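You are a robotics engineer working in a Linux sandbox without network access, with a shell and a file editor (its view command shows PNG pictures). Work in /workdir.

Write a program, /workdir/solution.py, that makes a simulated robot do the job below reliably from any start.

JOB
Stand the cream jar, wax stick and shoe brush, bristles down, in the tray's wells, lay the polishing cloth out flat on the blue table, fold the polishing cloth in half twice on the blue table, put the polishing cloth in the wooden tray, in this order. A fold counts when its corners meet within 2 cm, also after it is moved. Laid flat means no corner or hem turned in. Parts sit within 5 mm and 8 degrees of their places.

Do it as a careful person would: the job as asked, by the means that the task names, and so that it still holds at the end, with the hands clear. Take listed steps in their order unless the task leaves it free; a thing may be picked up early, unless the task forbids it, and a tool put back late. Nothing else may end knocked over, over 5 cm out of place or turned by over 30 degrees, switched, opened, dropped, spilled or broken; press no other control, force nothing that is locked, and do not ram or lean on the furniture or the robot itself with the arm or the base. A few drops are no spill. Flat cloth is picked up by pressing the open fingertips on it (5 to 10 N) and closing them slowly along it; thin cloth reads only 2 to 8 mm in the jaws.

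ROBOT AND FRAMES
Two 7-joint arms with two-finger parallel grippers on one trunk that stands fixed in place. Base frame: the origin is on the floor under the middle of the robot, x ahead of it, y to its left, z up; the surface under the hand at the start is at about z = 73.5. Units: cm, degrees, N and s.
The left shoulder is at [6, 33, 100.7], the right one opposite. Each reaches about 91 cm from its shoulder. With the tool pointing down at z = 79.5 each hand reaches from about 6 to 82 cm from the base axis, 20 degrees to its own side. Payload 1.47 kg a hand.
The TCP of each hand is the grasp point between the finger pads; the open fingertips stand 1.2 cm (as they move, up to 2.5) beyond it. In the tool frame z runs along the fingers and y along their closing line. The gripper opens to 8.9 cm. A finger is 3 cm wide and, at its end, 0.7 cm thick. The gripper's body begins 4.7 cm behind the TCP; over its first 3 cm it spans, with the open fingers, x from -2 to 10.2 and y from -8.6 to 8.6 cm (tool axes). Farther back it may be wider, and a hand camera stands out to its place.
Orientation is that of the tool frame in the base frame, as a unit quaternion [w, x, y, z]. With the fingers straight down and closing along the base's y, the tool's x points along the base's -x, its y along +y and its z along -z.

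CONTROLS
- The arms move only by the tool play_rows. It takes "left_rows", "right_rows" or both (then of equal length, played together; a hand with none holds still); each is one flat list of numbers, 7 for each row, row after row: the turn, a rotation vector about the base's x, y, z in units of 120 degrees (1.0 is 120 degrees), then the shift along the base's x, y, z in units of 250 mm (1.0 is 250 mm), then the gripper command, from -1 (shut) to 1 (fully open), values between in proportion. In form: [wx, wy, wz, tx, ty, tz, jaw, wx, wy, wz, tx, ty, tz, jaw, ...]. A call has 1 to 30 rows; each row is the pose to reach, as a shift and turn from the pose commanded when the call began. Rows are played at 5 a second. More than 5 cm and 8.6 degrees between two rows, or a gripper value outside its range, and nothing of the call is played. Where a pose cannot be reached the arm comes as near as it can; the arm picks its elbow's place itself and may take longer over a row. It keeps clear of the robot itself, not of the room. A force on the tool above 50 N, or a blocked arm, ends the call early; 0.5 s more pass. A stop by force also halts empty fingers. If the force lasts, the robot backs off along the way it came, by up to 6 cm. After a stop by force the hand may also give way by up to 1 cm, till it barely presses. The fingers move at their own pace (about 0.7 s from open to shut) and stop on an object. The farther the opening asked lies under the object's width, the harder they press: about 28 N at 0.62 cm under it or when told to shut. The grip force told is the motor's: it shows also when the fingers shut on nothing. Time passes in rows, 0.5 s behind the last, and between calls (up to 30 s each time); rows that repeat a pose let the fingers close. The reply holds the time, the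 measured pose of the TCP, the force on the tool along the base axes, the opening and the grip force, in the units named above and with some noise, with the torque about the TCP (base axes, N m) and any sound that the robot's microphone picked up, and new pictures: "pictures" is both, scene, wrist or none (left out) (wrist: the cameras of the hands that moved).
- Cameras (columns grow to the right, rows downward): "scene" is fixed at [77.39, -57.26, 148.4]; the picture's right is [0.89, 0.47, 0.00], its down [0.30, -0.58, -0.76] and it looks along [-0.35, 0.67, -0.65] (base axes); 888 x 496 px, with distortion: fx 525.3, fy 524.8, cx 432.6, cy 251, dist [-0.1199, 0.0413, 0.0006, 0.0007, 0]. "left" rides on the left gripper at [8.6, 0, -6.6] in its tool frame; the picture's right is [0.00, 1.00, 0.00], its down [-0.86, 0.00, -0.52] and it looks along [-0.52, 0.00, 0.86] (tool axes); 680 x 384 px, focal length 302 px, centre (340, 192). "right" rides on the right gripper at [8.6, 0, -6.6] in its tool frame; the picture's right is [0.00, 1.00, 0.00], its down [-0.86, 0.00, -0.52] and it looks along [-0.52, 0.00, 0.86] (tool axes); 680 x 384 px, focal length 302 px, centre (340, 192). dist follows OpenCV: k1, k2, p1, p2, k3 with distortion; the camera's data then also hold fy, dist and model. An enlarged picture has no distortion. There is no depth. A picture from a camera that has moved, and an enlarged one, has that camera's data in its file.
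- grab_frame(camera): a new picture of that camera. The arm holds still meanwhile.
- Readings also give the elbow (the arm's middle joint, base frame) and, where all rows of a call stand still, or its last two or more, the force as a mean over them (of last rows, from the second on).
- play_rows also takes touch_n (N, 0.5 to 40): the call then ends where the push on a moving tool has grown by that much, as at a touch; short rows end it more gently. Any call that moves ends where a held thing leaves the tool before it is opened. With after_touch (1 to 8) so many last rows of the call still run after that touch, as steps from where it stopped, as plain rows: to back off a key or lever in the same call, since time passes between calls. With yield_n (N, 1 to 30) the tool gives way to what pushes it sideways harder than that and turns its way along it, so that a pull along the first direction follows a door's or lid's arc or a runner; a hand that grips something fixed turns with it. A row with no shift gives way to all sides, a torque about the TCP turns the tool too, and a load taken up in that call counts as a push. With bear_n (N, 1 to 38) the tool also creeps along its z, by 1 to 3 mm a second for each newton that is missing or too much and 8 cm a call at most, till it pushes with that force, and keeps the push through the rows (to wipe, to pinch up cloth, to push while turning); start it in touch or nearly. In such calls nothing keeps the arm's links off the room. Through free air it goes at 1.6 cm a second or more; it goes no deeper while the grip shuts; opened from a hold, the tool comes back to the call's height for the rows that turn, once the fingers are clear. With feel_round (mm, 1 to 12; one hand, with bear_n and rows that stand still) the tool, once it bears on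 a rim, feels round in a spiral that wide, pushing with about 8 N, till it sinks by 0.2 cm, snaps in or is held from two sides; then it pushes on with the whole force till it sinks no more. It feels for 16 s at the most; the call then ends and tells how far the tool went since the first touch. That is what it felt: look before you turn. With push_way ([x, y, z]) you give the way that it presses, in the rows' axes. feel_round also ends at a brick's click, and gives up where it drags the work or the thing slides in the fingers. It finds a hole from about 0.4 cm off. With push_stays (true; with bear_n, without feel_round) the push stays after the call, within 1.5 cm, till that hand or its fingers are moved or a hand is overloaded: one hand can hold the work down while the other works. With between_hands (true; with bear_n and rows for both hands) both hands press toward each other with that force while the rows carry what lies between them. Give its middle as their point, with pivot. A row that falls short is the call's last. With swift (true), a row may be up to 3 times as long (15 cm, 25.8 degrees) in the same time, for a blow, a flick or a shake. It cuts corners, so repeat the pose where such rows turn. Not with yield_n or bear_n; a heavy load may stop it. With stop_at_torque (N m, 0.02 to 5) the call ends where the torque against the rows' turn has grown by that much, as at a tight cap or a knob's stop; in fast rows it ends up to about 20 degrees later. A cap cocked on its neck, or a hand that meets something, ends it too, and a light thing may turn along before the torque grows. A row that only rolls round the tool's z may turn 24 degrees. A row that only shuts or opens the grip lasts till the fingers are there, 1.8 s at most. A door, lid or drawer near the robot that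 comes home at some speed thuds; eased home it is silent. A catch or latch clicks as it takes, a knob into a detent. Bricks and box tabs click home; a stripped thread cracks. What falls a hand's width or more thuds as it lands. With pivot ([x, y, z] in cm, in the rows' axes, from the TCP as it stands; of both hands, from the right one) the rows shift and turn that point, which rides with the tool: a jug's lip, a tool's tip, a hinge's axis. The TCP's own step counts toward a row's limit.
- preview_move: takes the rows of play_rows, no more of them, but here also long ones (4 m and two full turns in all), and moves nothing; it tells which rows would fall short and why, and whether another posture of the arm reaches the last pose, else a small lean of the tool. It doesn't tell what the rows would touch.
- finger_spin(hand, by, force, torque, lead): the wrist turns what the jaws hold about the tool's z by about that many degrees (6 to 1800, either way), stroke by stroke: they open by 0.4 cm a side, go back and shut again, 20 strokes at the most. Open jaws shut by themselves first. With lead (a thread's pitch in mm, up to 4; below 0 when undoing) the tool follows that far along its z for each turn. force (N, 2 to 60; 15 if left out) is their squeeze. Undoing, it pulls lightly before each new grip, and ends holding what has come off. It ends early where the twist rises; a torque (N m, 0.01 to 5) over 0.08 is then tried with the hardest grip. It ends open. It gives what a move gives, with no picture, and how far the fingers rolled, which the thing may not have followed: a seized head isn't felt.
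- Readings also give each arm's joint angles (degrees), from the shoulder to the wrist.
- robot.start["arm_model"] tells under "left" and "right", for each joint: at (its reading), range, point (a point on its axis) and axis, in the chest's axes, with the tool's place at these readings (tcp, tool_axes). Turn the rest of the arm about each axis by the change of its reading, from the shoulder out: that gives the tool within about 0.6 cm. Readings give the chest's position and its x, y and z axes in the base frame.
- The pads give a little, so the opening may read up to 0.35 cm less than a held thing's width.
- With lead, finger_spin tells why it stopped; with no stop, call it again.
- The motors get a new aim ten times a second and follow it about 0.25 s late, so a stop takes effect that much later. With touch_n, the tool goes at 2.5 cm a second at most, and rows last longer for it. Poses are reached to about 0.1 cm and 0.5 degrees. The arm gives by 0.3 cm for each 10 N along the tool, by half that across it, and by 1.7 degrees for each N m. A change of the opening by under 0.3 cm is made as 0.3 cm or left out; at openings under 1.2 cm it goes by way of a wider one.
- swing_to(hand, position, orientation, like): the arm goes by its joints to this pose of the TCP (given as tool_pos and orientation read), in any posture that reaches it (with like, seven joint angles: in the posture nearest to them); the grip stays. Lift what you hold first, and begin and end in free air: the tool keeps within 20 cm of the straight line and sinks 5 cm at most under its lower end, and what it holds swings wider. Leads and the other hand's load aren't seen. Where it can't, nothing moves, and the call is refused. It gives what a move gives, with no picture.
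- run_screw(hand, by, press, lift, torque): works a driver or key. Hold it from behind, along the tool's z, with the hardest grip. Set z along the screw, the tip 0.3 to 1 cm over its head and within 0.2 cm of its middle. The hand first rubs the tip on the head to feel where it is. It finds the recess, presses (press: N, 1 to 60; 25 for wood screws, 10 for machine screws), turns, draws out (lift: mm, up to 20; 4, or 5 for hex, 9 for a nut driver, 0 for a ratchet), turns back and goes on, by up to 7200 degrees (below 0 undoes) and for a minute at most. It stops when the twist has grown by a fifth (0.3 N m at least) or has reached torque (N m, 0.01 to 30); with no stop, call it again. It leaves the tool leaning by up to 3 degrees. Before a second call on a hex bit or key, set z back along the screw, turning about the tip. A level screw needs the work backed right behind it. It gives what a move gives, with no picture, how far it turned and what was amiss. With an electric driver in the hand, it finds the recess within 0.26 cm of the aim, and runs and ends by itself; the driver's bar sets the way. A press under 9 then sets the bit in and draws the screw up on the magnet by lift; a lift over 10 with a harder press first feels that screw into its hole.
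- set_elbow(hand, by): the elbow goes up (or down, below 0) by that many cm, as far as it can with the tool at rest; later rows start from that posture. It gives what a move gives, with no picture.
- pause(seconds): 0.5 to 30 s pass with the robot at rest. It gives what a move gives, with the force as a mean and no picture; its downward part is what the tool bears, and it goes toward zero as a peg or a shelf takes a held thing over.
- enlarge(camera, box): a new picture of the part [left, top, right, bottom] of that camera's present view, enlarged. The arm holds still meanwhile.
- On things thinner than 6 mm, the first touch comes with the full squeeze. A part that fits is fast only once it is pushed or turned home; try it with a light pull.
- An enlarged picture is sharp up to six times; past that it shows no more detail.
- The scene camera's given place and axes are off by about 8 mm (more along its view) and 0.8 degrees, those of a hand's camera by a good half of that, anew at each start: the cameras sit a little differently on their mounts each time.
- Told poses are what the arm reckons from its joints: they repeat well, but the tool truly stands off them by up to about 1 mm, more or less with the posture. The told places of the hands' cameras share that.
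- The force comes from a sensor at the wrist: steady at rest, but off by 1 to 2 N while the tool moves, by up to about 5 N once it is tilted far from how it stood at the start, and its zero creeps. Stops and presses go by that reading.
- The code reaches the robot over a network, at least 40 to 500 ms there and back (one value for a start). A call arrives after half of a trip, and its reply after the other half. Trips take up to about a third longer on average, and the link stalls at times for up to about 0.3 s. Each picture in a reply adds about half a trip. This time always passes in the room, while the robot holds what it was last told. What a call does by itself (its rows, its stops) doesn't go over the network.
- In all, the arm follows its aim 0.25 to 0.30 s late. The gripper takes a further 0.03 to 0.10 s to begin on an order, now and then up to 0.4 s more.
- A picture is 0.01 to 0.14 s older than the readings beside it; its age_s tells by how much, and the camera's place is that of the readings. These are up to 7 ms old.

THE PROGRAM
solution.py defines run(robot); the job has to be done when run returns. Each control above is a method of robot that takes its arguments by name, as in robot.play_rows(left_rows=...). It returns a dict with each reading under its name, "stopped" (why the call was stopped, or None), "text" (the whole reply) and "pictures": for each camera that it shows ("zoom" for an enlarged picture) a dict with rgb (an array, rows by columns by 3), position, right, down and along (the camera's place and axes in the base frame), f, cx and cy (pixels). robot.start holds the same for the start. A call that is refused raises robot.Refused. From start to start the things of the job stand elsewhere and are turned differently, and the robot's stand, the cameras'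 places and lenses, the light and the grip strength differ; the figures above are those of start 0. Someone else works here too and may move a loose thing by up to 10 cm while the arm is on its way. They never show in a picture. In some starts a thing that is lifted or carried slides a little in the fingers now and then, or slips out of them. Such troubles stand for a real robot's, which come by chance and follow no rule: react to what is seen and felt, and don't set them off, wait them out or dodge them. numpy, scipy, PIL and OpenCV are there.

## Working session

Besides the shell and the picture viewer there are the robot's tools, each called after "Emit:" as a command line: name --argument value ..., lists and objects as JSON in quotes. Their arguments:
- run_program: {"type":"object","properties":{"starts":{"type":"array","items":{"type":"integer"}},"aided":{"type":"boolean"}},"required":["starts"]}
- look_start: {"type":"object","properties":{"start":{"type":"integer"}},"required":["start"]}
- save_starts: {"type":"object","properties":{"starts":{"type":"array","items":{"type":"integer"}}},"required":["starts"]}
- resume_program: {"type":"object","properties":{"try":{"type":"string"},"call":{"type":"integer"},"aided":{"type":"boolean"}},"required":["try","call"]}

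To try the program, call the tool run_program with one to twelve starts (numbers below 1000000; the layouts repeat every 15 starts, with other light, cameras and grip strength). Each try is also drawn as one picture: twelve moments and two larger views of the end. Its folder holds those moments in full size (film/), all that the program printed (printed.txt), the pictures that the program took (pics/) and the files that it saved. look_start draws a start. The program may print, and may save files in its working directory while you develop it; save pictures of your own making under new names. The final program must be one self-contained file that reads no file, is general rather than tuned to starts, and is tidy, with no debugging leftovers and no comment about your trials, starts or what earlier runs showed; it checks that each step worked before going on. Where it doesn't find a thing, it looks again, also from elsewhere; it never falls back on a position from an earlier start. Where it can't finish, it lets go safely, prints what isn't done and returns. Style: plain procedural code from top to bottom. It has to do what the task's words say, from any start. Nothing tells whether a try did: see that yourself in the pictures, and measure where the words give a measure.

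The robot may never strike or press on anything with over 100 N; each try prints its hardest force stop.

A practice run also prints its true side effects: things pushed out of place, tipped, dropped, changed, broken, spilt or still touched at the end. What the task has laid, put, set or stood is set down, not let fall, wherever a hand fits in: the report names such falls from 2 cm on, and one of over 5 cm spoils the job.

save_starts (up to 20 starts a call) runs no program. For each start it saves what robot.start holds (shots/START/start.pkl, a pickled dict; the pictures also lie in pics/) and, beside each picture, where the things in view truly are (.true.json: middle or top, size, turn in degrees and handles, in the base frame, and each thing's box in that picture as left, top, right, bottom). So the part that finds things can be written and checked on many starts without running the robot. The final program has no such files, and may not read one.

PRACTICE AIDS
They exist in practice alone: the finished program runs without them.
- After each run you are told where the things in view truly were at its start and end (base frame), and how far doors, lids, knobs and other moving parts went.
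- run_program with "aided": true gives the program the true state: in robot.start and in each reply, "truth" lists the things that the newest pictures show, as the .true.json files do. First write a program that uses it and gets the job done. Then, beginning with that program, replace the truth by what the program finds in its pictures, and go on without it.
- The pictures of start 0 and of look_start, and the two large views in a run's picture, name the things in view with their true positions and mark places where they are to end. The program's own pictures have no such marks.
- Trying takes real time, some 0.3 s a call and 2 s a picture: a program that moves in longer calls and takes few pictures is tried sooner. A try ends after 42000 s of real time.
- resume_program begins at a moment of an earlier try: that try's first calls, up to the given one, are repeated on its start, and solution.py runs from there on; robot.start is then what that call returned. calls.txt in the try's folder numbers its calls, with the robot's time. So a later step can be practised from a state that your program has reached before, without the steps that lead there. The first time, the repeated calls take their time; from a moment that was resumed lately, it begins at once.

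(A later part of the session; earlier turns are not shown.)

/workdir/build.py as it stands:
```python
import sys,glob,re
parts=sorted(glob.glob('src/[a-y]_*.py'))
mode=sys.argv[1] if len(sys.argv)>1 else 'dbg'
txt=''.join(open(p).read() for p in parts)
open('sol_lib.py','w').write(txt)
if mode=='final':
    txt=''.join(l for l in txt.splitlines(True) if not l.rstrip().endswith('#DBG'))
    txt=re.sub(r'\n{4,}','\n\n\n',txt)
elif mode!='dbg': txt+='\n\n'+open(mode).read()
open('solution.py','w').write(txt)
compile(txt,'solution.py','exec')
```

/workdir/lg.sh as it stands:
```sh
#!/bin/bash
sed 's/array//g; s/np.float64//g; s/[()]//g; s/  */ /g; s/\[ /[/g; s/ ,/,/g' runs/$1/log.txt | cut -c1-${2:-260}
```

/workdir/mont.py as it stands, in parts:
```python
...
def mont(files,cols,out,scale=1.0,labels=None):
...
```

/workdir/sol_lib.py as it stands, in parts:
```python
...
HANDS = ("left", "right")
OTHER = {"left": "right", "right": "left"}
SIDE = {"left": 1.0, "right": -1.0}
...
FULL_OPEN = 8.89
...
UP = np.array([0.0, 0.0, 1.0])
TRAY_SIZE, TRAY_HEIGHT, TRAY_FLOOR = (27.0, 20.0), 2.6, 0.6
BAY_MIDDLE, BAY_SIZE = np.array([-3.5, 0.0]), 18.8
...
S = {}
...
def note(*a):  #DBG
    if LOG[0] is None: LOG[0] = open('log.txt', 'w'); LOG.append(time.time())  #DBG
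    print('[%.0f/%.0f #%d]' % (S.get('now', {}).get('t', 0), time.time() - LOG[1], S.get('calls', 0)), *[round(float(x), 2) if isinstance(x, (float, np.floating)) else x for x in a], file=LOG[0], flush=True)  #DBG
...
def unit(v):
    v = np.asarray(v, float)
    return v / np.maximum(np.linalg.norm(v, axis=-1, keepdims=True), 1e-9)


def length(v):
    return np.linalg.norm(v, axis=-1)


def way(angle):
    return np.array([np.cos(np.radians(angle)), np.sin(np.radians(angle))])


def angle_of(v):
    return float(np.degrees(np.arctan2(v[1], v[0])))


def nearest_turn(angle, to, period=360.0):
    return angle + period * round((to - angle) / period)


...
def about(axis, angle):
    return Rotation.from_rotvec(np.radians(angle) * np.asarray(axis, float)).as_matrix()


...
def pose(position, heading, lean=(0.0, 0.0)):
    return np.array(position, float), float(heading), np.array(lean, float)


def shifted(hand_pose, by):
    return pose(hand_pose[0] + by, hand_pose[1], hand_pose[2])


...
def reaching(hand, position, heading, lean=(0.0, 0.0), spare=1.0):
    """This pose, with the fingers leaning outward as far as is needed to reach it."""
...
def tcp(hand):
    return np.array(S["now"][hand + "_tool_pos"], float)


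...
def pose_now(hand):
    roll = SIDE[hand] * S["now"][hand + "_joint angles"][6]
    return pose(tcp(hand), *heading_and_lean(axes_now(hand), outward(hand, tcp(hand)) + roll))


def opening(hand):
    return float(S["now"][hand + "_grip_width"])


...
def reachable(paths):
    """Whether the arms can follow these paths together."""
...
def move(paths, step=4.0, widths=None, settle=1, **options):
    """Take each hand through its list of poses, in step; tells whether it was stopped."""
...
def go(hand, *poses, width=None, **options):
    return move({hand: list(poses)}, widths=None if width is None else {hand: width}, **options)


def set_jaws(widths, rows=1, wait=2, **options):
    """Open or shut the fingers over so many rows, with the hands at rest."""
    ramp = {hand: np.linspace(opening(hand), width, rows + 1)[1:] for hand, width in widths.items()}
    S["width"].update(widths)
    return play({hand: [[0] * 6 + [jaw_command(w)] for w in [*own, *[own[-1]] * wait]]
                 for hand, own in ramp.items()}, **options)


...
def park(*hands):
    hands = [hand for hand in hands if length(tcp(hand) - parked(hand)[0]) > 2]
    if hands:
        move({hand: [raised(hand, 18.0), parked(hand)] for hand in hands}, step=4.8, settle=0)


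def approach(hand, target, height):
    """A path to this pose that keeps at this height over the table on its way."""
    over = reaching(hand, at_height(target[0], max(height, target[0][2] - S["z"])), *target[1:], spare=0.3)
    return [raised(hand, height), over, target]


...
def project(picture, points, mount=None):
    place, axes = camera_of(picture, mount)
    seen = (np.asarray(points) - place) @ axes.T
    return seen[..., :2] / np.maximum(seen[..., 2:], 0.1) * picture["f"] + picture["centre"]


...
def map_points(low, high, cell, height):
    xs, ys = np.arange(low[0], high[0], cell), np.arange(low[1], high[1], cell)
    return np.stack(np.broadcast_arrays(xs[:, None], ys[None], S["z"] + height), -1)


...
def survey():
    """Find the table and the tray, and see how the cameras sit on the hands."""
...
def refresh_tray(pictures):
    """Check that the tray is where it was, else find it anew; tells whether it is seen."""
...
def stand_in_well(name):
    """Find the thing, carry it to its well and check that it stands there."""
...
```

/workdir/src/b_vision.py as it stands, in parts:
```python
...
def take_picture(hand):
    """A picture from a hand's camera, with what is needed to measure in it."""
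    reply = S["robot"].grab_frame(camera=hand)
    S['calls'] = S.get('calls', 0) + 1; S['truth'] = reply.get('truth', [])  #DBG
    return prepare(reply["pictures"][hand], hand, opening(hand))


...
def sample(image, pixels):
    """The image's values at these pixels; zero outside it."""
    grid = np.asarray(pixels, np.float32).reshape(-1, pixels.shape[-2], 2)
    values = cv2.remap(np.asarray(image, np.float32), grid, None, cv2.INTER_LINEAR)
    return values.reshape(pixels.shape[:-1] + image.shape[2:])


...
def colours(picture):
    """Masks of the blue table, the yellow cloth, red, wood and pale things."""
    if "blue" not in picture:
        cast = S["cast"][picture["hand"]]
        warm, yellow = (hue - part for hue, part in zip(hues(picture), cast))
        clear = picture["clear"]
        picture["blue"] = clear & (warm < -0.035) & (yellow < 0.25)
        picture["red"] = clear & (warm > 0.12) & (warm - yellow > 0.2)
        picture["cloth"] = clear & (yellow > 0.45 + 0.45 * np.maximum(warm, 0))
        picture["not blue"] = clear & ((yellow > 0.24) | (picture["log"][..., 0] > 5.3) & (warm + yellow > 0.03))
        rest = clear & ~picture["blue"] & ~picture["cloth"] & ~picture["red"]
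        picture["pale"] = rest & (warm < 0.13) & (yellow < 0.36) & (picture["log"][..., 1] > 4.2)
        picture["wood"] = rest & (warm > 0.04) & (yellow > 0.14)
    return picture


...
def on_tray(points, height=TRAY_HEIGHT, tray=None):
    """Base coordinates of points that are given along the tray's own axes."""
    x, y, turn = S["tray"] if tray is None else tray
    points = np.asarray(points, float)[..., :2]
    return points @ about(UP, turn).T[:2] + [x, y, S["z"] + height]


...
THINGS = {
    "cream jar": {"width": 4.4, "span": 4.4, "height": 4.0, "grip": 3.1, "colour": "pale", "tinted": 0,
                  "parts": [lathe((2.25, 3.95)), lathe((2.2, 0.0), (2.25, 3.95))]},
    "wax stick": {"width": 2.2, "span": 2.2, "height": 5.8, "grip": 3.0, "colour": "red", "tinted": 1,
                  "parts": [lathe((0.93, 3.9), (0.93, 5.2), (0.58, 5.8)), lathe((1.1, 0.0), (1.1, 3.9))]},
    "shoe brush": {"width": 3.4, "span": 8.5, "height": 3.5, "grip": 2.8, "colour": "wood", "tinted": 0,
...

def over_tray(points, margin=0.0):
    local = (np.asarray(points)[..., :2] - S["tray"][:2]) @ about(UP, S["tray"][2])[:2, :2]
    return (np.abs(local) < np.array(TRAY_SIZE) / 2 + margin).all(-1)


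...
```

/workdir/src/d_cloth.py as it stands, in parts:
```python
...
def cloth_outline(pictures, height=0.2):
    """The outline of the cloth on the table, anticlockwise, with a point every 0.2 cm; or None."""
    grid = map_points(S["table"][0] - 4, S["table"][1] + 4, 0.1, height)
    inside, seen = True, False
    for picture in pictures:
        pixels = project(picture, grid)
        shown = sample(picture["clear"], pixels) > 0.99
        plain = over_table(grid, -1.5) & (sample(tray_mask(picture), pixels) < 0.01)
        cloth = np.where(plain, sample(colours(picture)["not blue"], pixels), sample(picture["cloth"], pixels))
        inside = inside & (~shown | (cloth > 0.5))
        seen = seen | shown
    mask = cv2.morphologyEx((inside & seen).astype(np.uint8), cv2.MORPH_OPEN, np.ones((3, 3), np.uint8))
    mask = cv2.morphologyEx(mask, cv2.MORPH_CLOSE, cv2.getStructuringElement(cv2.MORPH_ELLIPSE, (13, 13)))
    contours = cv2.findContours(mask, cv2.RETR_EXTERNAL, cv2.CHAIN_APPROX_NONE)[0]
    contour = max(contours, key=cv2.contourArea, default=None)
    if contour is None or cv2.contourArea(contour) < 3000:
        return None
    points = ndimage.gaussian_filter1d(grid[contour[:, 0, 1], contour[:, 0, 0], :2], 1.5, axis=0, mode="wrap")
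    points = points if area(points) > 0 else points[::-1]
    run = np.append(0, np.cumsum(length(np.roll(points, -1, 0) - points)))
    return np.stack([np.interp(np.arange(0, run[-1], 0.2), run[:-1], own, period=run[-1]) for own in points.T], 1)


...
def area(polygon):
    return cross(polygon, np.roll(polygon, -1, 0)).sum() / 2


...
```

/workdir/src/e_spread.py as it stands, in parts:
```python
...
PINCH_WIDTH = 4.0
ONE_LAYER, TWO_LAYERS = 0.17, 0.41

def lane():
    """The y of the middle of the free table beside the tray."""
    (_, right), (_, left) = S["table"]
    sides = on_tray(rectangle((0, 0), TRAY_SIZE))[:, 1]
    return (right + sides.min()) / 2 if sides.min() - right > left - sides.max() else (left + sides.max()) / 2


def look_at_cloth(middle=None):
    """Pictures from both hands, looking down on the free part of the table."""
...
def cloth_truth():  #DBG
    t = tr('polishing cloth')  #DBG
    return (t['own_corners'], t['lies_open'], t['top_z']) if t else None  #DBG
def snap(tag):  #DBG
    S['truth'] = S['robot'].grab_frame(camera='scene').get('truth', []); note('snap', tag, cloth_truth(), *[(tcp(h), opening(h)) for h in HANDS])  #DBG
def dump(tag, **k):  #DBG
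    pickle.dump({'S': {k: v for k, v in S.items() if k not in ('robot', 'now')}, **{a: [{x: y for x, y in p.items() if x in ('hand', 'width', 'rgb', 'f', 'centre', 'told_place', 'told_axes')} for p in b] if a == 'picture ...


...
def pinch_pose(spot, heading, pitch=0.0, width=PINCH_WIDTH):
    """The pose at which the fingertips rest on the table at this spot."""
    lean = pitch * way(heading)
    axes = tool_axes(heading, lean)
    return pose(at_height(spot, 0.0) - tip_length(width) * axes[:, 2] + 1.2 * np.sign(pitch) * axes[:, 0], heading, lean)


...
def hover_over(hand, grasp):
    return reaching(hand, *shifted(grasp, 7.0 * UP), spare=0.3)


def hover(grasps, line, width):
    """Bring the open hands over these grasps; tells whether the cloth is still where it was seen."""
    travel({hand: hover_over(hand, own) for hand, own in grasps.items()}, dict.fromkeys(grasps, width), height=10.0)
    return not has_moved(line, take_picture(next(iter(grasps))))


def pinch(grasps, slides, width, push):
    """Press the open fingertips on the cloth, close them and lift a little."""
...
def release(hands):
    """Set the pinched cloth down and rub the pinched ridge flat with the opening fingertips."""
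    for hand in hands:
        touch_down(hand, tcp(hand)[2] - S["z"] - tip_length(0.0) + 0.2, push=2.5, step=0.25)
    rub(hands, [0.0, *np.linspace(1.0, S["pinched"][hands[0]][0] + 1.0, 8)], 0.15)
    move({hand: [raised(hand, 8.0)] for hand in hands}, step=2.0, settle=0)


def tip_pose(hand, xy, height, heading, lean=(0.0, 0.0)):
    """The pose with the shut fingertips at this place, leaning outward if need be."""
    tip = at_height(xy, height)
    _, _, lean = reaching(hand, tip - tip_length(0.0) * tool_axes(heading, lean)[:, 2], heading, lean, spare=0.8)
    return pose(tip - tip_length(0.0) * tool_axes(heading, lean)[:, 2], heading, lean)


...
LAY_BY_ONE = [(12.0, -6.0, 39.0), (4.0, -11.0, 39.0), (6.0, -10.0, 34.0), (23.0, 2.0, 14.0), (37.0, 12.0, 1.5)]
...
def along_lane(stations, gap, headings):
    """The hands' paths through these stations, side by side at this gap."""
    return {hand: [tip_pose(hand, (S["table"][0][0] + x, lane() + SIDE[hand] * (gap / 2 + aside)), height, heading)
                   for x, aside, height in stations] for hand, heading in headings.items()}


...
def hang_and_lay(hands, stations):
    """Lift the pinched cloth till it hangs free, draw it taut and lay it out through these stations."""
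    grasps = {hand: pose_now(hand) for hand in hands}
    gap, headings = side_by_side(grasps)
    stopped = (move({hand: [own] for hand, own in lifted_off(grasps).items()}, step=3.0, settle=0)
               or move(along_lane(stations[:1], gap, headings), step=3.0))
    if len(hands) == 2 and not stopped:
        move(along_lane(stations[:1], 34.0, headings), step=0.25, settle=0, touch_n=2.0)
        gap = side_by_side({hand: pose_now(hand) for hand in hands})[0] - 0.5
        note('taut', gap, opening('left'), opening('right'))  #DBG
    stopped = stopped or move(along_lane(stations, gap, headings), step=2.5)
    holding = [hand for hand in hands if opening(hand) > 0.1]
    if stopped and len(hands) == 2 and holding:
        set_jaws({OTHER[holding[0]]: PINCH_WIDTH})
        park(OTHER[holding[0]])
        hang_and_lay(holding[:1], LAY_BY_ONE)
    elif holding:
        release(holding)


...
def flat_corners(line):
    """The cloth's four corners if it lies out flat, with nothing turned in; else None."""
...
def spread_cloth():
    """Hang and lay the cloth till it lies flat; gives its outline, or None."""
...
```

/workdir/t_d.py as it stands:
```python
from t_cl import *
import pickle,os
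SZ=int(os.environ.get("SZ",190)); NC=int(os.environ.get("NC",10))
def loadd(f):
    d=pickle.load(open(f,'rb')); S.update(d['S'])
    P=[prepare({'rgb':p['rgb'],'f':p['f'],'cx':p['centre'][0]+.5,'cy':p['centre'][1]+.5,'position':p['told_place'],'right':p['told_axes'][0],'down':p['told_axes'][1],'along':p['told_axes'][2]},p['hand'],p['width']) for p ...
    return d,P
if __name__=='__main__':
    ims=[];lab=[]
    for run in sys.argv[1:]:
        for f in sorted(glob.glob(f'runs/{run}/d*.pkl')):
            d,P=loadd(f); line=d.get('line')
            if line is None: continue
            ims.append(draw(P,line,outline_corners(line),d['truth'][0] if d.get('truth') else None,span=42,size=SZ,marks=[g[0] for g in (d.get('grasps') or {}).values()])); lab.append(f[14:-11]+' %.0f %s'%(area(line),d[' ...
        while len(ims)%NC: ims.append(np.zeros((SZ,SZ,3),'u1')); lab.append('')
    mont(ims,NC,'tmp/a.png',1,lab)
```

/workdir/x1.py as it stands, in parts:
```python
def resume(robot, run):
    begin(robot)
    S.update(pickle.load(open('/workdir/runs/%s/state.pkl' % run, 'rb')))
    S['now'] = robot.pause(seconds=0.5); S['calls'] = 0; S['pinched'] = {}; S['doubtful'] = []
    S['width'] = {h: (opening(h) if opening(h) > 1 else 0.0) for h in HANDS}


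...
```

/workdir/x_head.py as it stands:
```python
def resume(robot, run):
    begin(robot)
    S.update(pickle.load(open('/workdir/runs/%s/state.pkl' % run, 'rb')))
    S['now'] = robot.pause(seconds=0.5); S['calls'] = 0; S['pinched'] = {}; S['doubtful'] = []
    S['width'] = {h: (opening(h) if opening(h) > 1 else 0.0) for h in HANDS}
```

View /workdir/tmp/a.png

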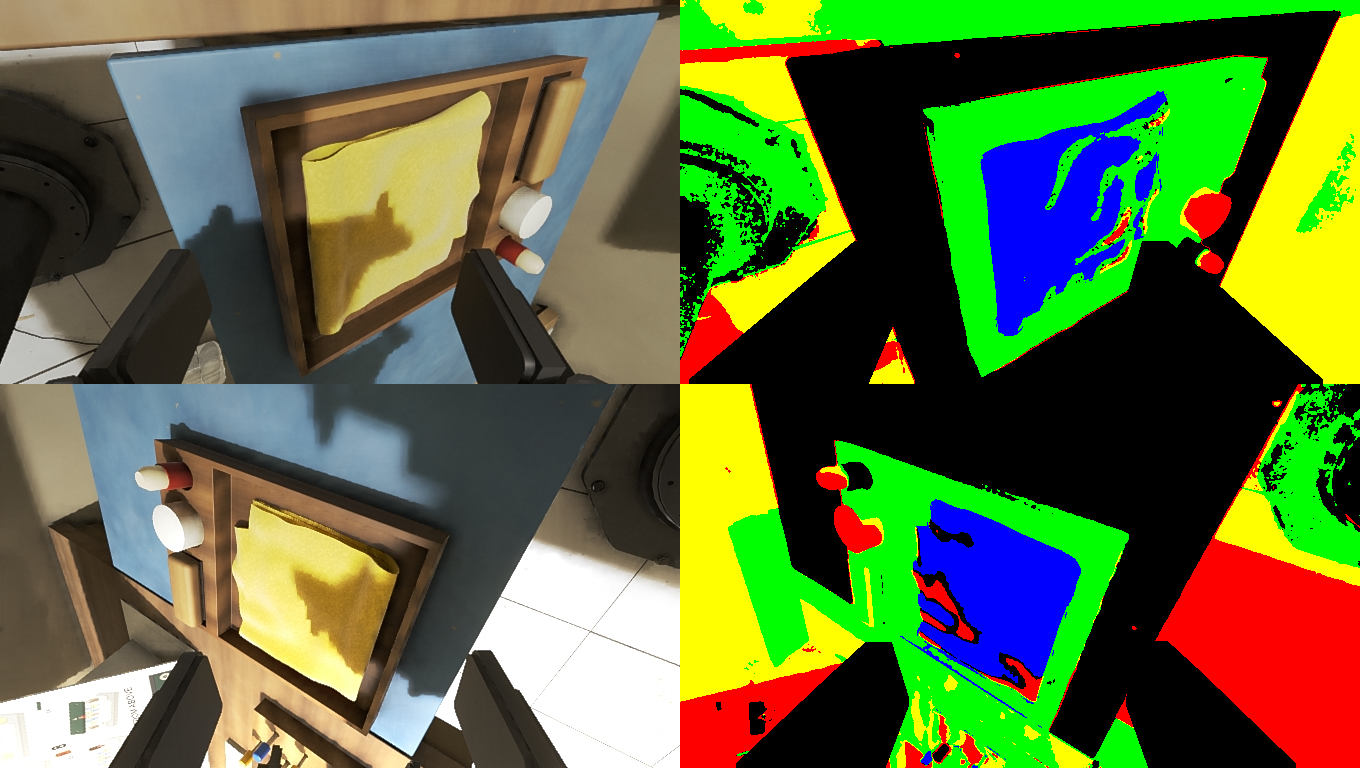

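```bash
cd /workdir && python3 - <<'EOF'
import re
def sub(path, old, new, count=1):
    t=open(path).read(); assert t.count(old)>=1, (path, old); open(path,'w').write(t.replace(old,new,count))
sub('src/b_vision.py','''def over_tray(points, margin=0.0):
    local = (np.asarray(points)[..., :2] - S["tray"][:2]) @ about(UP, S["tray"][2])[:2, :2]
    return (np.abs(local) < np.array(TRAY_SIZE) / 2 + margin).all(-1)
''','''def over_tray(points, margin=0.0, middle=(0.0, 0.0), size=TRAY_SIZE):
    local = (np.asarray(points)[..., :2] - S["tray"][:2]) @ about(UP, S["tray"][2])[:2, :2]
    return (np.abs(local - middle) < np.array(size) / 2 + margin).all(-1)


def over_bay(points, margin=0.0):
    return over_tray(points, margin, BAY_MIDDLE, BAY_SIZE)
''')
sub('src/b_vision.py','''        picture["not blue"] =''','''        picture["glaring"] = clear & (picture["log"][..., 1] > 5.35) & (warm < 0.09)
        picture["not blue"] =''')
sub('src/d_cloth.py','''        cloth = np.where(plain, sample(colours(picture)["not blue"], pixels), sample(picture["cloth"], pixels))
''','''        yellow = sample(colours(picture)["cloth"], pixels) + over_bay(grid, -0.8) * sample(picture["glaring"], pixels)
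        cloth = np.where(plain, sample(picture["not blue"], pixels), yellow)
''')
sub('src/e_spread.py','''    stopped = stopped or move(along_lane(stations, gap, headings), step=2.5)
    holding = [hand for hand in hands if opening(hand) > 0.1]
    if stopped and len(hands) == 2 and holding:
        set_jaws({OTHER[holding[0]]: PINCH_WIDTH})
        park(OTHER[holding[0]])
        hang_and_lay(holding[:1], LAY_BY_ONE)
    elif holding:
        release(holding)
''','''    if stopped or move(along_lane(stations, gap, headings), step=2.5):
        put_cloth_down(hands)
    else:
        release(hands)


def put_cloth_down(hands):
    """After a carry has failed, lay the cloth down with a hand that still holds it."""
    holding = [hand for hand in hands if opening(hand) > EMPTY]
    note('put down', hands, holding)  #DBG
    if len(hands) == 2 and holding:
        set_jaws({OTHER[holding[0]]: PINCH_WIDTH})
        park(OTHER[holding[0]])
        hang_and_lay(holding[:1], LAY_BY_ONE)
    elif holding:
        release(holding)
''')
sub('src/e_spread.py','ONE_LAYER, TWO_LAYERS = 0.17, 0.41','EMPTY, ONE_LAYER, TWO_LAYERS, WEDGED = 0.1, 0.17, 0.37, 0.9')
EOF
cat > src/f_fold.py <<'EOF'


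# ---------------------------------------------------------------- folding and stowing
# The cloth is folded by pinching both ends of the crease, lifting till the halves hang together and laying them
# down with the crease leading.  Stations: how far the fingertips are short of the goal, how high, and their tilt.

FIRST_FOLD = [(19.0, 17.0, 0.0), (17.0, 13.0, 8.0), (11.0, 8.0, 20.0), (3.0, 2.5, 32.0), (0.0, 1.2, 32.0)]
SECOND_FOLD = [(15.0, 15.0, 0.0), (14.0, 10.5, 4.0), (9.0, 6.5, 14.0), (2.5, 2.3, 22.0), (0.0, 1.2, 22.0)]
INTO_BAY = [(14.0, 21.0, 0.0), (14.0, 15.0, 0.0), (13.0, 12.5, 4.0), (8.0, 8.0, 11.0), (2.5, 3.6, 18.0),
            (0.0, 2.2, 18.0)]
HANDS_APART, WIDE_PINCH, SCOOP_WIDTH = 11.4, 8.4, 4.5


def box_of(line):
    """The corners of the least rectangle round an outline, anticlockwise."""
    corners = cv2.boxPoints(cv2.minAreaRect(line.astype(np.float32))).astype(float)
    return corners if area(corners) > 0 else corners[::-1]


def sides_of(corners):
    return [corners[[i - 1, i]] for i in range(4)]


def midlines(corners):
    middles = np.mean(sides_of(corners), 1)
    return sorted([middles[[0, 2]], middles[[1, 3]]], key=lambda ends: length(ends[0] - ends[1]))


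def is_folded(line, times):
    """Whether this is the outline of the cloth folded in half so many times, edge on edge."""
    if line is None or not times:
        return line is not None and flat_corners(line) is not None
    short, long = (length(a - b) for a, b in midlines(box_of(line)))
    note('folded?', times, short, long, area(line), dists())  #DBG
    if times == 1:
        return 13.8 < short < 15.9 and 28.5 < long < 30.9 and area(line) > 395
    return 12.5 < short and long < 16.6 and area(line) > 165
def dists():  #DBG
    c = np.array(cloth_truth()[0]) if cloth_truth() else np.zeros((4, 3))  #DBG
    return 'DIST', [round(float(length(c[i] - c[j])), 1) for i, j in ((0, 1), (1, 2), (2, 3), (3, 0), (0, 2), (1, 3))]  #DBG


def crease_paths(stations, goal, forward, across, gap, headings):
    """The hands' paths when they lay a crease at the goal, the left hand lying across from the right one."""
    return {hand: [tip_pose(hand, goal - back * way(forward) + SIDE[hand] * gap / 2 * way(across), height,
                            headings[hand], -tilt * way(forward)) for back, height, tilt in stations]
            for hand in HANDS}


def plan_crease(creases, stations, goal, forward, across, headings, width, roll=0.0):
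    """Grasps at the ends of one of these creases from which the arms can lay it at the goal, and their paths."""
    def turn_of(ends):
        return nearest_turn(across - angle_of(ends[0] - ends[1]), 0.0)

    for ends in sorted(creases, key=lambda ends: abs(turn_of(ends))):
        turn, middle = turn_of(ends), np.mean(ends, 0)
        gap = max(length(ends[0] - ends[1]) - 4.0, HANDS_APART)
        grasps, paths = {}, crease_paths(stations, goal, forward, across, gap, headings)
        for hand in HANDS:
            spot = middle + SIDE[hand] * gap / 2 * way(across - turn)
            position, heading, _ = pinch_pose(spot, headings[hand] - turn, width=width)
            grasps[hand] = pose(position, heading, -roll * way(forward - turn))
            paths[hand][:0] = [tip_pose(hand, spot - share * way(forward - turn), height, heading)
                               for share, height in ((0.3 * roll, 7.0), (1.5 * roll, stations[0][1]))]
        if reachable({hand: [*approach(hand, hover_over(hand, own), 10.0), own, *paths[hand]]
                      for hand, own in grasps.items()}):
            return grasps, paths
    return None, None


def pinch_crease(line, grasps, slides, width, push, readings):
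    """Pinch a crease at both ends; tells whether both jaws then read as they should, else lets go."""
    if grasps is None or not hover(grasps, line, width):
        return False
    pinch(grasps, slides, width, push)
    if all(readings[0] <= opening(hand) < readings[1] for hand in HANDS):
        return True
    release(HANDS)
    return False


def carry_crease(paths, stations, step):
    """Take the crease through these stations of its paths; tells whether both hands still hold it."""
    if move({hand: own[stations] for hand, own in paths.items()}, step=step, settle=2) \
            or min(map(opening, HANDS)) < EMPTY:
        put_cloth_down(HANDS)
        return False
    snap('carried'); note(dists())  #DBG
    return True


def draw_off(forward, width, ahead, up):
    """Open the tilted fingers, draw them out from under the crease and bring the hands up and apart."""
    set_jaws(dict.fromkeys(HANDS, 2.5), wait=1)
    paths = {hand: [shifted(pose_now(hand), np.append(ahead * way(forward), up))] for hand in HANDS}
    move(paths, step=0.8, settle=0, widths=dict.fromkeys(HANDS, width))
    for hand in HANDS:
        apart = np.append(5.0 * unit(tcp(hand) - tcp(OTHER[hand]))[:2], 0.0)
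        clear = shifted(paths[hand][0], np.append(way(forward), 5.0))
        paths[hand] = [clear, reaching(hand, clear[0] + apart + 4.0 * UP, clear[1])]
    move(paths, step=2.0, settle=0)


def first_fold(line):
    """Fold the flat cloth in half, so that it ends up lying away from the robot."""
    creases = [ends[::k] for ends in midlines(flat_corners(line)) for k in (1, -1)]
    grasps, paths = plan_crease(creases, FIRST_FOLD, np.array([S["table"][0][0] + 21.0, lane() + 6.0]), 65.0, 155.0,
                                dict.fromkeys(HANDS, -25.0), PINCH_WIDTH)
    if pinch_crease(line, grasps, dict.fromkeys(HANDS, 0.0), PINCH_WIDTH, 0.45, (ONE_LAYER, WEDGED)) \
            and carry_crease(paths, slice(3), 2.0) and carry_crease(paths, slice(3, None), 1.5):
        draw_off(65.0, 2.5, 3.5, 1.0)


def second_fold(line):
    """Fold the strip in half, with the crease toward the robot; only a wide pinch takes up both layers."""
    creases = [midlines(box_of(line))[0][::k] for k in (1, -1)]
    grasps, paths = plan_crease(creases, SECOND_FOLD, np.array([S["table"][0][0] + 17.0, lane()]), 180.0, 90.0,
                                {hand: SIDE[hand] * 90.0 for hand in HANDS}, WIDE_PINCH)
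    if pinch_crease(line, grasps, dict.fromkeys(HANDS, 0.0), WIDE_PINCH, 0.6, (TWO_LAYERS, WEDGED)) \
            and carry_crease(paths, slice(3), 2.0) and carry_crease(paths, slice(3, None), 1.5):
        draw_off(180.0, 6.0, 3.0, 1.8)


def into_bay():
    """Where and how the crease is laid in the tray's bay."""
    turn = S["tray"][2]
    return INTO_BAY, on_tray(BAY_MIDDLE + [-5.5, 0.0])[:2], turn + 180.0, turn + 90.0


def stow(line):
    """Scoop the folded cloth up by its near crease and lay it in the tray's bay."""
    corners = box_of(line)
    crease = min(sides_of(corners), key=lambda ends: ends[:, 0].sum())
    crease = crease + (3.0 - SCOOP_WIDTH / 2) * unit(corners.mean(0) - crease.mean(0))
    headings = {hand: S["tray"][2] + SIDE[hand] * 90.0 for hand in HANDS}
    grasps, paths = plan_crease([crease[np.argsort(-crease[:, 1])]], *into_bay(), headings, SCOOP_WIDTH, roll=4.0)
    if not (pinch_crease(line, grasps, {hand: -SIDE[hand] for hand in HANDS}, SCOOP_WIDTH, 0.35, (TWO_LAYERS, 2.0))
            and carry_crease(paths, slice(3), 2.0)):
        return
    pictures = [take_picture(hand) for hand in HANDS]
    dump('hang', pictures=pictures)  #DBG
    for picture in pictures:
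        picture["clear"] &= ~ndimage.binary_dilation(colours(picture)["cloth"], iterations=6)
    refresh_tray(pictures)
    gap = length(tcp("left") - tcp("right"))
    headings = {hand: S["tray"][2] + SIDE[hand] * 90.0 for hand in HANDS}
    if carry_crease(crease_paths(*into_bay(), gap, headings), slice(None), 1.5):
        draw_off(S["tray"][2] + 180.0, SCOOP_WIDTH, 1.5, 2.5)
EOF
cat > src/y_main.py <<'EOF'


# ---------------------------------------------------------------- the job

def begin(robot):
    S.update(robot=robot, now=robot.start, z=73.5, width=dict.fromkeys(HANDS, FULL_OPEN), frames={}, stood=[],
             table=None, misses=[], pinched={}, posture={}, doubtful=[],
             mount=dict.fromkeys(HANDS, np.zeros(6)), cast=dict.fromkeys(HANDS, np.zeros(2)))


def see_cloth():
    """The cloth's outline on the table or in the tray, or None."""
    pictures = look_at_cloth()
    line = cloth_outline(pictures)
    if line is None or over_tray(line, 2.0).any():
        pictures = look_at_cloth(S["tray"][:2] + [5.0, -3.0])
        refresh_tray(pictures)
        line = cloth_outline(pictures, 1.0)
    dump('see', pictures=pictures, line=line, truth=cloth_truth())  #DBG
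    return line


def is_stowed(line):
    return is_folded(line, 2) and over_bay(line, 0.3).mean() > 0.95


def fold_and_stow(line):
    """Fold the flat cloth twice and put it in the tray; gives how many of these three steps hold."""
    for done, step in enumerate((first_fold, second_fold, stow)):
        for _ in range(3):
            step(line)
            line = see_cloth()
            if not is_folded(line, done) or is_stowed(line):
                break
        if not (is_stowed(line) if step is stow else is_folded(line, done + 1)):
            return done
    return 3


def run(robot):
    begin(robot)
    if not survey():
        print("Not done: the blue table or the tray was not found.")
        return
    for name in THINGS:
        if not stand_in_well(name):
            print("Not done:", name)
    pickle.dump({k: v for k, v in S.items() if k not in ('robot', 'now')}, open('state.pkl', 'wb'))  #DBG
    for _ in range(4):
        line = spread_cloth()
        if line is None or fold_and_stow(line) == 3:
            break
    park(*HANDS)
EOF
cat x_head.py - > x1.py <<'EOF'

def run(robot):
    resume(robot, '020_start5')
    line = see_cloth()
    note('RESULT', fold_and_stow(line))
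    park(*HANDS)
EOF
python3 build.py x1.py; grep -n "177\|176\|178" runs/020_start5/calls.txt | head -5
```

```text
88:88 176.3 s play_rows
89:89 178.6 s play_rows
176:176 363.8 s play_rows
177:177 366.1 s play_rows
178:178 366.2 s grab_frame
```

Emit:
resume_program --try "020_start5" --call 177 --aided true

```text
start 5: the program ran to its end; ended at 522 s after 82 calls; force stops 0; side effects: none; picture: runs/038_start5/film.png
truly, at the start (base frame, cm): shoe brush middle [73.2, 22.4, 75.2], turned 158.0 degrees; cream jar middle [67.4, 2.7, 75.5], turned -8.0 degrees; wax stick middle [73.4, 12.5, 76.4], turned -149.0 degrees; polishing cloth middle [78.1, -8.3, 75.5], its own corners [[72.6, 1.1, 73.6], [76.4, -8.7, 73.6], [87.0, -17.2, 69.8], [72.0, -7.4, 73.6]], 24% lying open; blue table top [59.0, 0.5, 73.5], turned 0.0 degrees; wooden tray top [48.5, 20.0, 74.1], turned -90.0 degrees; ninth strap end middle [58.6, -38.8, 82.3], turned to 125.0 degrees (shut 0.0, open 125.0); small punch middle [39.8, 40.0, 76.5], turned -90.0 degrees; small punch middle [44.2, 40.0, 76.5], turned -90.0 degrees; small punch middle [35.4, 40.0, 76.5], turned -90.0 degrees; first strap end middle [62.2, -38.3, 82.2], turned to 125.0 degrees (shut 0.0, open 125.0); medium punch middle [48.6, 40.0, 76.5], turned -90.0 degrees; wooden tray middle [52.0, 20.0, 74.8], turned -90.0 degrees; medium punch middle [37.6, 44.0, 76.5], turned -90.0 degrees; large punch middle [42.0, 44.0, 76.5], turned -90.0 degrees; medium punch middle [46.4, 44.0, 76.5], turned -90.0 degrees
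truly, at the end (base frame, cm): shoe brush middle [61.7, 24.6, 75.8], turned 90.0 degrees; cream jar middle [61.6, 16.9, 76.1], turned -98.0 degrees; wax stick middle [61.6, 12.2, 77.0], turned 122.0 degrees; polishing cloth middle [47.7, 19.9, 74.7], its own corners [[54.8, 13.0, 74.5], [54.6, 12.7, 74.4], [54.5, 13.1, 74.2], [53.3, 12.2, 74.9]], 26% lying open; blue table top [59.0, 0.5, 73.5], turned 0.0 degrees; wooden tray top [48.3, 20.0, 74.1], turned -90.0 degrees; small punch middle [35.4, 40.0, 76.5], turned -90.0 degrees; small punch middle [39.8, 40.0, 76.5], turned -90.0 degrees; medium punch middle [37.6, 44.0, 76.5], turned -90.0 degrees; medium punch middle [33.2, 44.0, 76.5], turned -90.0 degrees; small punch middle [44.2, 40.0, 76.5], turned -90.0 degrees; large punch middle [42.0, 44.0, 76.5], turned -90.0 degrees; medium punch middle [46.4, 44.0, 76.5], turned -90.0 degrees; medium punch middle [48.6, 40.0, 76.5], turned -90.0 degrees; small punch middle [50.8, 44.0, 76.5], turned -90.0 degrees; punch rack middle [42.0, 42.0, 74.6], turned -90.0 degrees
truly, parts that move: ninth strap end turns from 0 (shut) to 125 (open) degrees: 125 at the start, 125 to 125 on the way, 125 at the end; first strap end turns from 0 (shut) to 125 (open) degrees: 125 at the start, 125 to 125 on the way, 125 at the end; eighth strap end turns from 0 (shut) to 125 (open) degrees: 125 at the start, 125 to 125 on the way, 125 at the end; seventh strap end turns from 0 (shut) to 125 (open) degrees: 125 at the start, 125 to 125 on the way, 125 at the end; sixth strap end turns from 0 (shut) to 125 (open) degrees: 125 at the start, 125 to 125 on the way, 125 at the end; fifth strap end turns from 0 (shut) to 125 (open) degrees: 125 at the start, 125 to 125 on the way,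 125 at the end; second strap end turns from 0 (shut) to 125 (open) degrees: 125 at the start, 125 to 125 on the way, 125 at the end; third strap end turns from 0 (shut) to 125 (open) degrees: 125 at the start, 125 to 125 on the way, 125 at the end
```

```bash
cd /workdir && ./lg.sh 038_start5 230 | grep -v "snap\|LOOK"
```

```text
[369/0 #3] square [29.28 28.85 29.35 28.89] 853.17 [105, 90, 84, 98] [0.06, 0.22, 0.34, 0.18]
[373/3 #5] bare 0.0
[380/12 #8] touched [0.06, -0.06, 0.21], 0.4 [0.05, 0.01, 0.24], 0.9
[385/24 #9] closed 0.24, 28.0, 5.8 0.24, 27.7, 5.1
[386/31 #10] lifted 'left', 0.24, 27.6 'right', 0.24, 28.1
[391/50 #11] 'DIST', [29.1, 0.7, 29.2, 3.2, 29.7, 28.6]
[396/74 #12] 'DIST', [29.5, 0.6, 29.6, 0.9, 30.0, 29.0]
[399/80 #14] !! right hand out of reach, approached as far as the arm can: row 5 row 5: the arm is stretched; short by 0.8 cm and 0.0 degrees
[400/81 #15] !! right hand out of reach, approached as far as the arm can: row 1 row 1: the arm is stretched; short by 1.4 cm and 0.0 degrees
[401/81 #16] !! right hand out of reach, approached as far as the arm can: row 1 row 1: the arm is stretched; short by 1.3 cm and 0.0 degrees
[402/82 #17] !! right hand out of reach, approached as far as the arm can: row 1 row 1: the arm is stretched; short by 1.1 cm and 0.0 degrees
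[403/82 #18] !! right hand out of reach, approached as far as the arm can: row 1 row 1: the arm is stretched; short by 1.0 cm and 0.0 degrees
[406/86 #21] square [30.26 14.64 30.1 14.74] 443.4 [91, 85, 87, 96] [0.41, 0.42, 0.24, 0.22]
[406/86 #21] folded? 1 15.06 30.44 443.4 'DIST', [29.5, 0.6, 29.5, 1.0, 30.0, 28.9]
[412/89 #23] bare 0.0
[419/101 #26] touched [-0., -0.02, 0.24], 0.6 [0.05, 0.05, 0.35], 1.4
[425/127 #27] closed 0.41, 27.9, 7.9 0.84, 21.4, 8.9
[427/139 #28] lifted 'left', 0.41, 27.6 'right', 0.48, 27.9
[431/166 #29] 'DIST', [0.8, 0.4, 4.2, 3.5, 1.2, 4.1]
[436/194 #30] 'DIST', [0.3, 1.9, 0.6, 1.7, 2.1, 1.5]
[446/208 #36] folded? 1 14.83 15.81 217.95 'DIST', [0.3, 2.0, 0.5, 1.9, 2.2, 1.7]
[446/208 #36] folded? 2 14.83 15.81 217.95 'DIST', [0.3, 2.0, 0.5, 1.9, 2.2, 1.7]
[451/211 #38] bare 0.0
[458/225 #41] touched [0.05, -0.07, 0.23], 0.6 [0.02, 0.11, 0.49], 1.8
[462/251 #42] closed 0.41, 27.8, 6.0 0.24, 28.2, 7.8
[463/261 #43] lifted 'left', 0.41, 28.2 'right', 0.24, 27.6
[476/303 #50] folded? 2 15.0 15.2 211.6 'DIST', [0.3, 2.0, 0.4, 1.9, 2.0, 1.9]
[476/303 #50] folded? 2 15.0 15.2 211.6 'DIST', [0.3, 2.0, 0.4, 1.9, 2.0, 1.9]
[481/306 #52] bare 0.0
[488/323 #55] touched [0.02, -0.04, 0.21], 0.3 [0.11, -0.01, 0.32], 1.8
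[492/344 #56] closed 0.6, 9.4, 6.6 0.48, 27.5, 9.3
[493/355 #57] lifted 'left', 0.41, 27.5 'right', 0.48, 27.5
[500/388 #58] 'DIST', [0.4, 1.6, 5.0, 3.6, 1.6, 3.7]
[500/391 #60] tray [52.04 20.04 0.1 ] 0.79
[505/423 #61] 'DIST', [0.4, 0.4, 1.7, 1.9, 0.4, 1.5]
[518/441 #70] tray [51.86 20. -0.03] 0.85
[518/441 #70] folded? 2 15.2 15.48 217.9 'DIST', [0.4, 0.5, 1.7, 1.7, 0.4, 1.5]
[518/441 #70] folded? 2 15.2 15.48 217.9 'DIST', [0.4, 0.5, 1.7, 1.7, 0.4, 1.5]
[518/441 #70] folded? 2 15.2 15.48 217.9 'DIST', [0.4, 0.5, 1.7, 1.7, 0.4, 1.5]
[518/441 #70] RESULT 3
```

View /workdir/runs/038_start5/film.png

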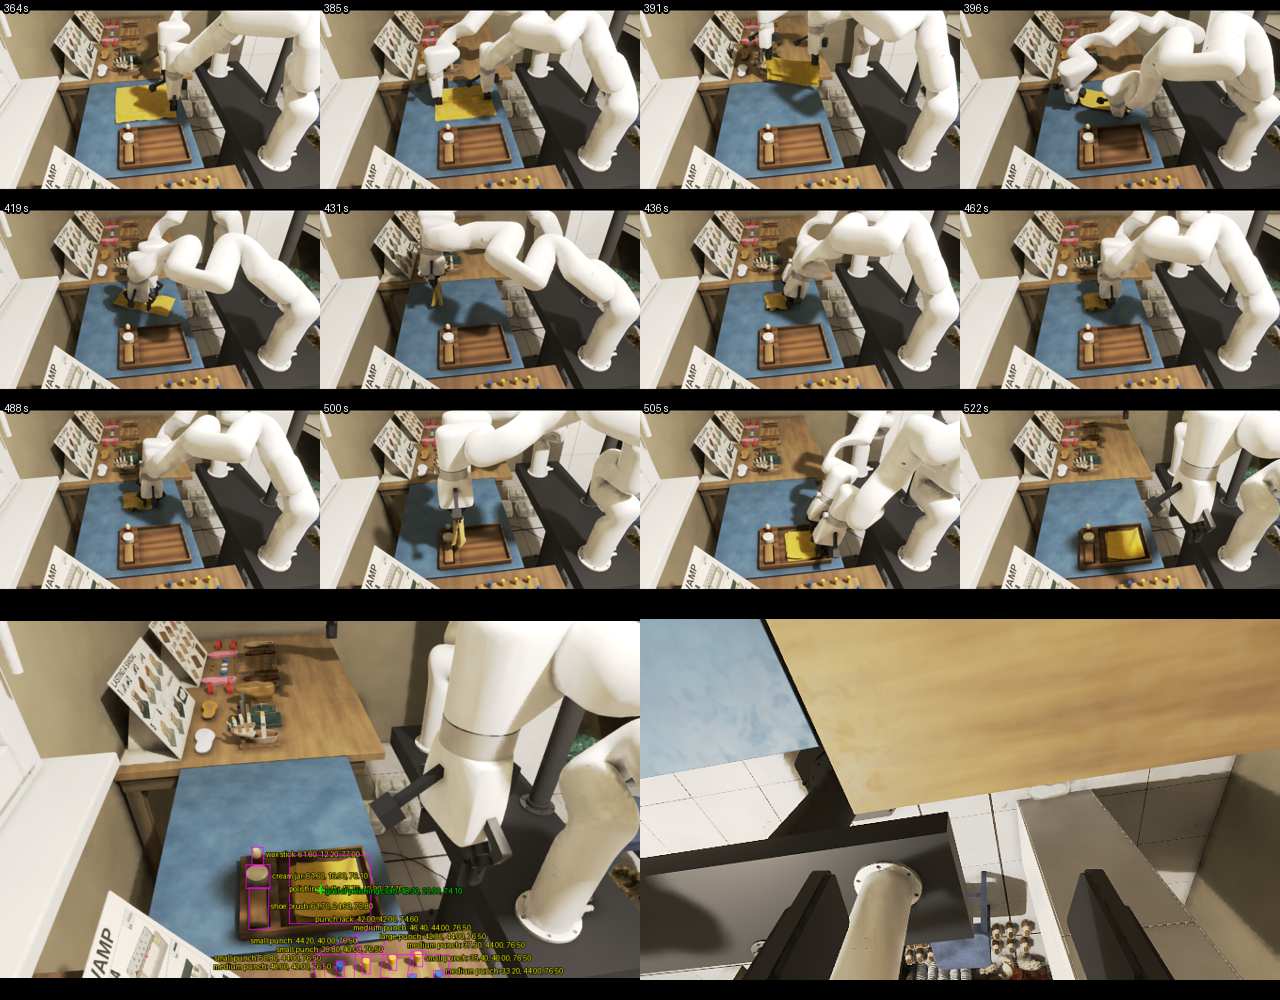

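```bash
cd /workdir && ./lg.sh 038_start5 330 | grep "snap\|LOOK" | cut -c1-150; cat > v3.py <<'EOF'
import sys,glob
from t_d import *
ims=[]
for f in sorted(glob.glob(f'runs/{sys.argv[1]}/d*_see.pkl')):
    d,P=loadd(f); line=d['line']; c=line.mean(0)
    for p in P:
        g=map_points(c-17*(1 if area(line)>300 else .6),c+17*(1 if area(line)>300 else .6),0.1*(1 if area(line)>300 else .6),0.3)
        im=sample(p['rgb'],project(p,g))[::-1,::-1,::-1]
        ims.append(cv2.resize((255*(im/255)**.7).astype('u1'),(340,340)))
mont(ims[2:],4,'tmp/a.png',1)
EOF
python3 v3.py 038_start5
```

```text
[369/0 #3] LOOK [[67.6, 4.2, 74.2], [39.0, 3.8, 73.6], [39.2, -25.8, 73.6], [68.1, -25.0, 73.6]], 0.98, 74.6
[391/50 #11] snap carried [[61.7, -27.5, 77.4], [35.0, -16.0, 77.1], [34.3, -16.1, 77.2], [59.9, -30.1, 77.3]], 0.09, 91.9 [36.67, -16.93, 92.96], 0.2
[396/74 #12] snap carried [[64.3, -22.7, 73.7], [37.4, -10.7, 73.6], [36.8, -10.6, 73.8], [63.6, -23.1, 74.2]], 0.51, 76.2 [45.3, 1.53, 76.77], 0.24 [
[406/85 #21] LOOK [[64.3, -22.7, 73.6], [37.4, -10.7, 73.6], [36.8, -10.6, 73.8], [63.5, -23.1, 74.1]], 0.52, 74.9
[431/166 #29] snap carried [[66.7, -17.6, 76.3], [65.9, -17.7, 76.5], [65.6, -17.9, 76.7], [69.5, -18.2, 78.3]], 0.08, 91.4 [66.77, -5.03, 90.86], 0.4
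[436/194 #30] snap carried [[63.9, -16.9, 73.7], [63.6, -16.9, 73.6], [62.4, -18.4, 73.6], [62.6, -18.0, 74.0]], 0.23, 77.4 [51.06, -5.25, 77.04], 0.4
[446/208 #36] LOOK [[64.0, -16.9, 73.7], [63.7, -16.9, 73.6], [62.4, -18.4, 73.6], [62.6, -18.1, 74.0]], 0.26, 75.9
[476/303 #50] LOOK [[64.5, -17.8, 73.7], [64.3, -17.6, 73.6], [63.0, -19.1, 73.6], [63.0, -18.9, 74.0]], 0.25, 76.3
[500/388 #58] snap carried [[57.1, 13.2, 82.8], [56.8, 12.9, 82.9], [56.5, 13.5, 81.4], [59.8, 12.3, 85.0]], 0.08, 96.9 [57.07, 25.74, 96.95], 0.41 [5
[505/423 #61] snap carried [[54.9, 13.0, 74.4], [54.6, 12.7, 74.4], [54.6, 13.1, 74.2], [53.2, 12.3, 74.8]], 0.23, 78.0 [42.25, 25.8, 78.01], 0.36 [42
[515/438 #67] LOOK [[54.8, 13.0, 74.5], [54.6, 12.7, 74.4], [54.5, 13.1, 74.2], [53.3, 12.2, 74.9]], 0.26, 76.9
[518/441 #70] LOOK [[54.8, 13.0, 74.5], [54.6, 12.7, 74.4], [54.5, 13.1, 74.2], [53.3, 12.2, 74.9]], 0.26, 76.9
```

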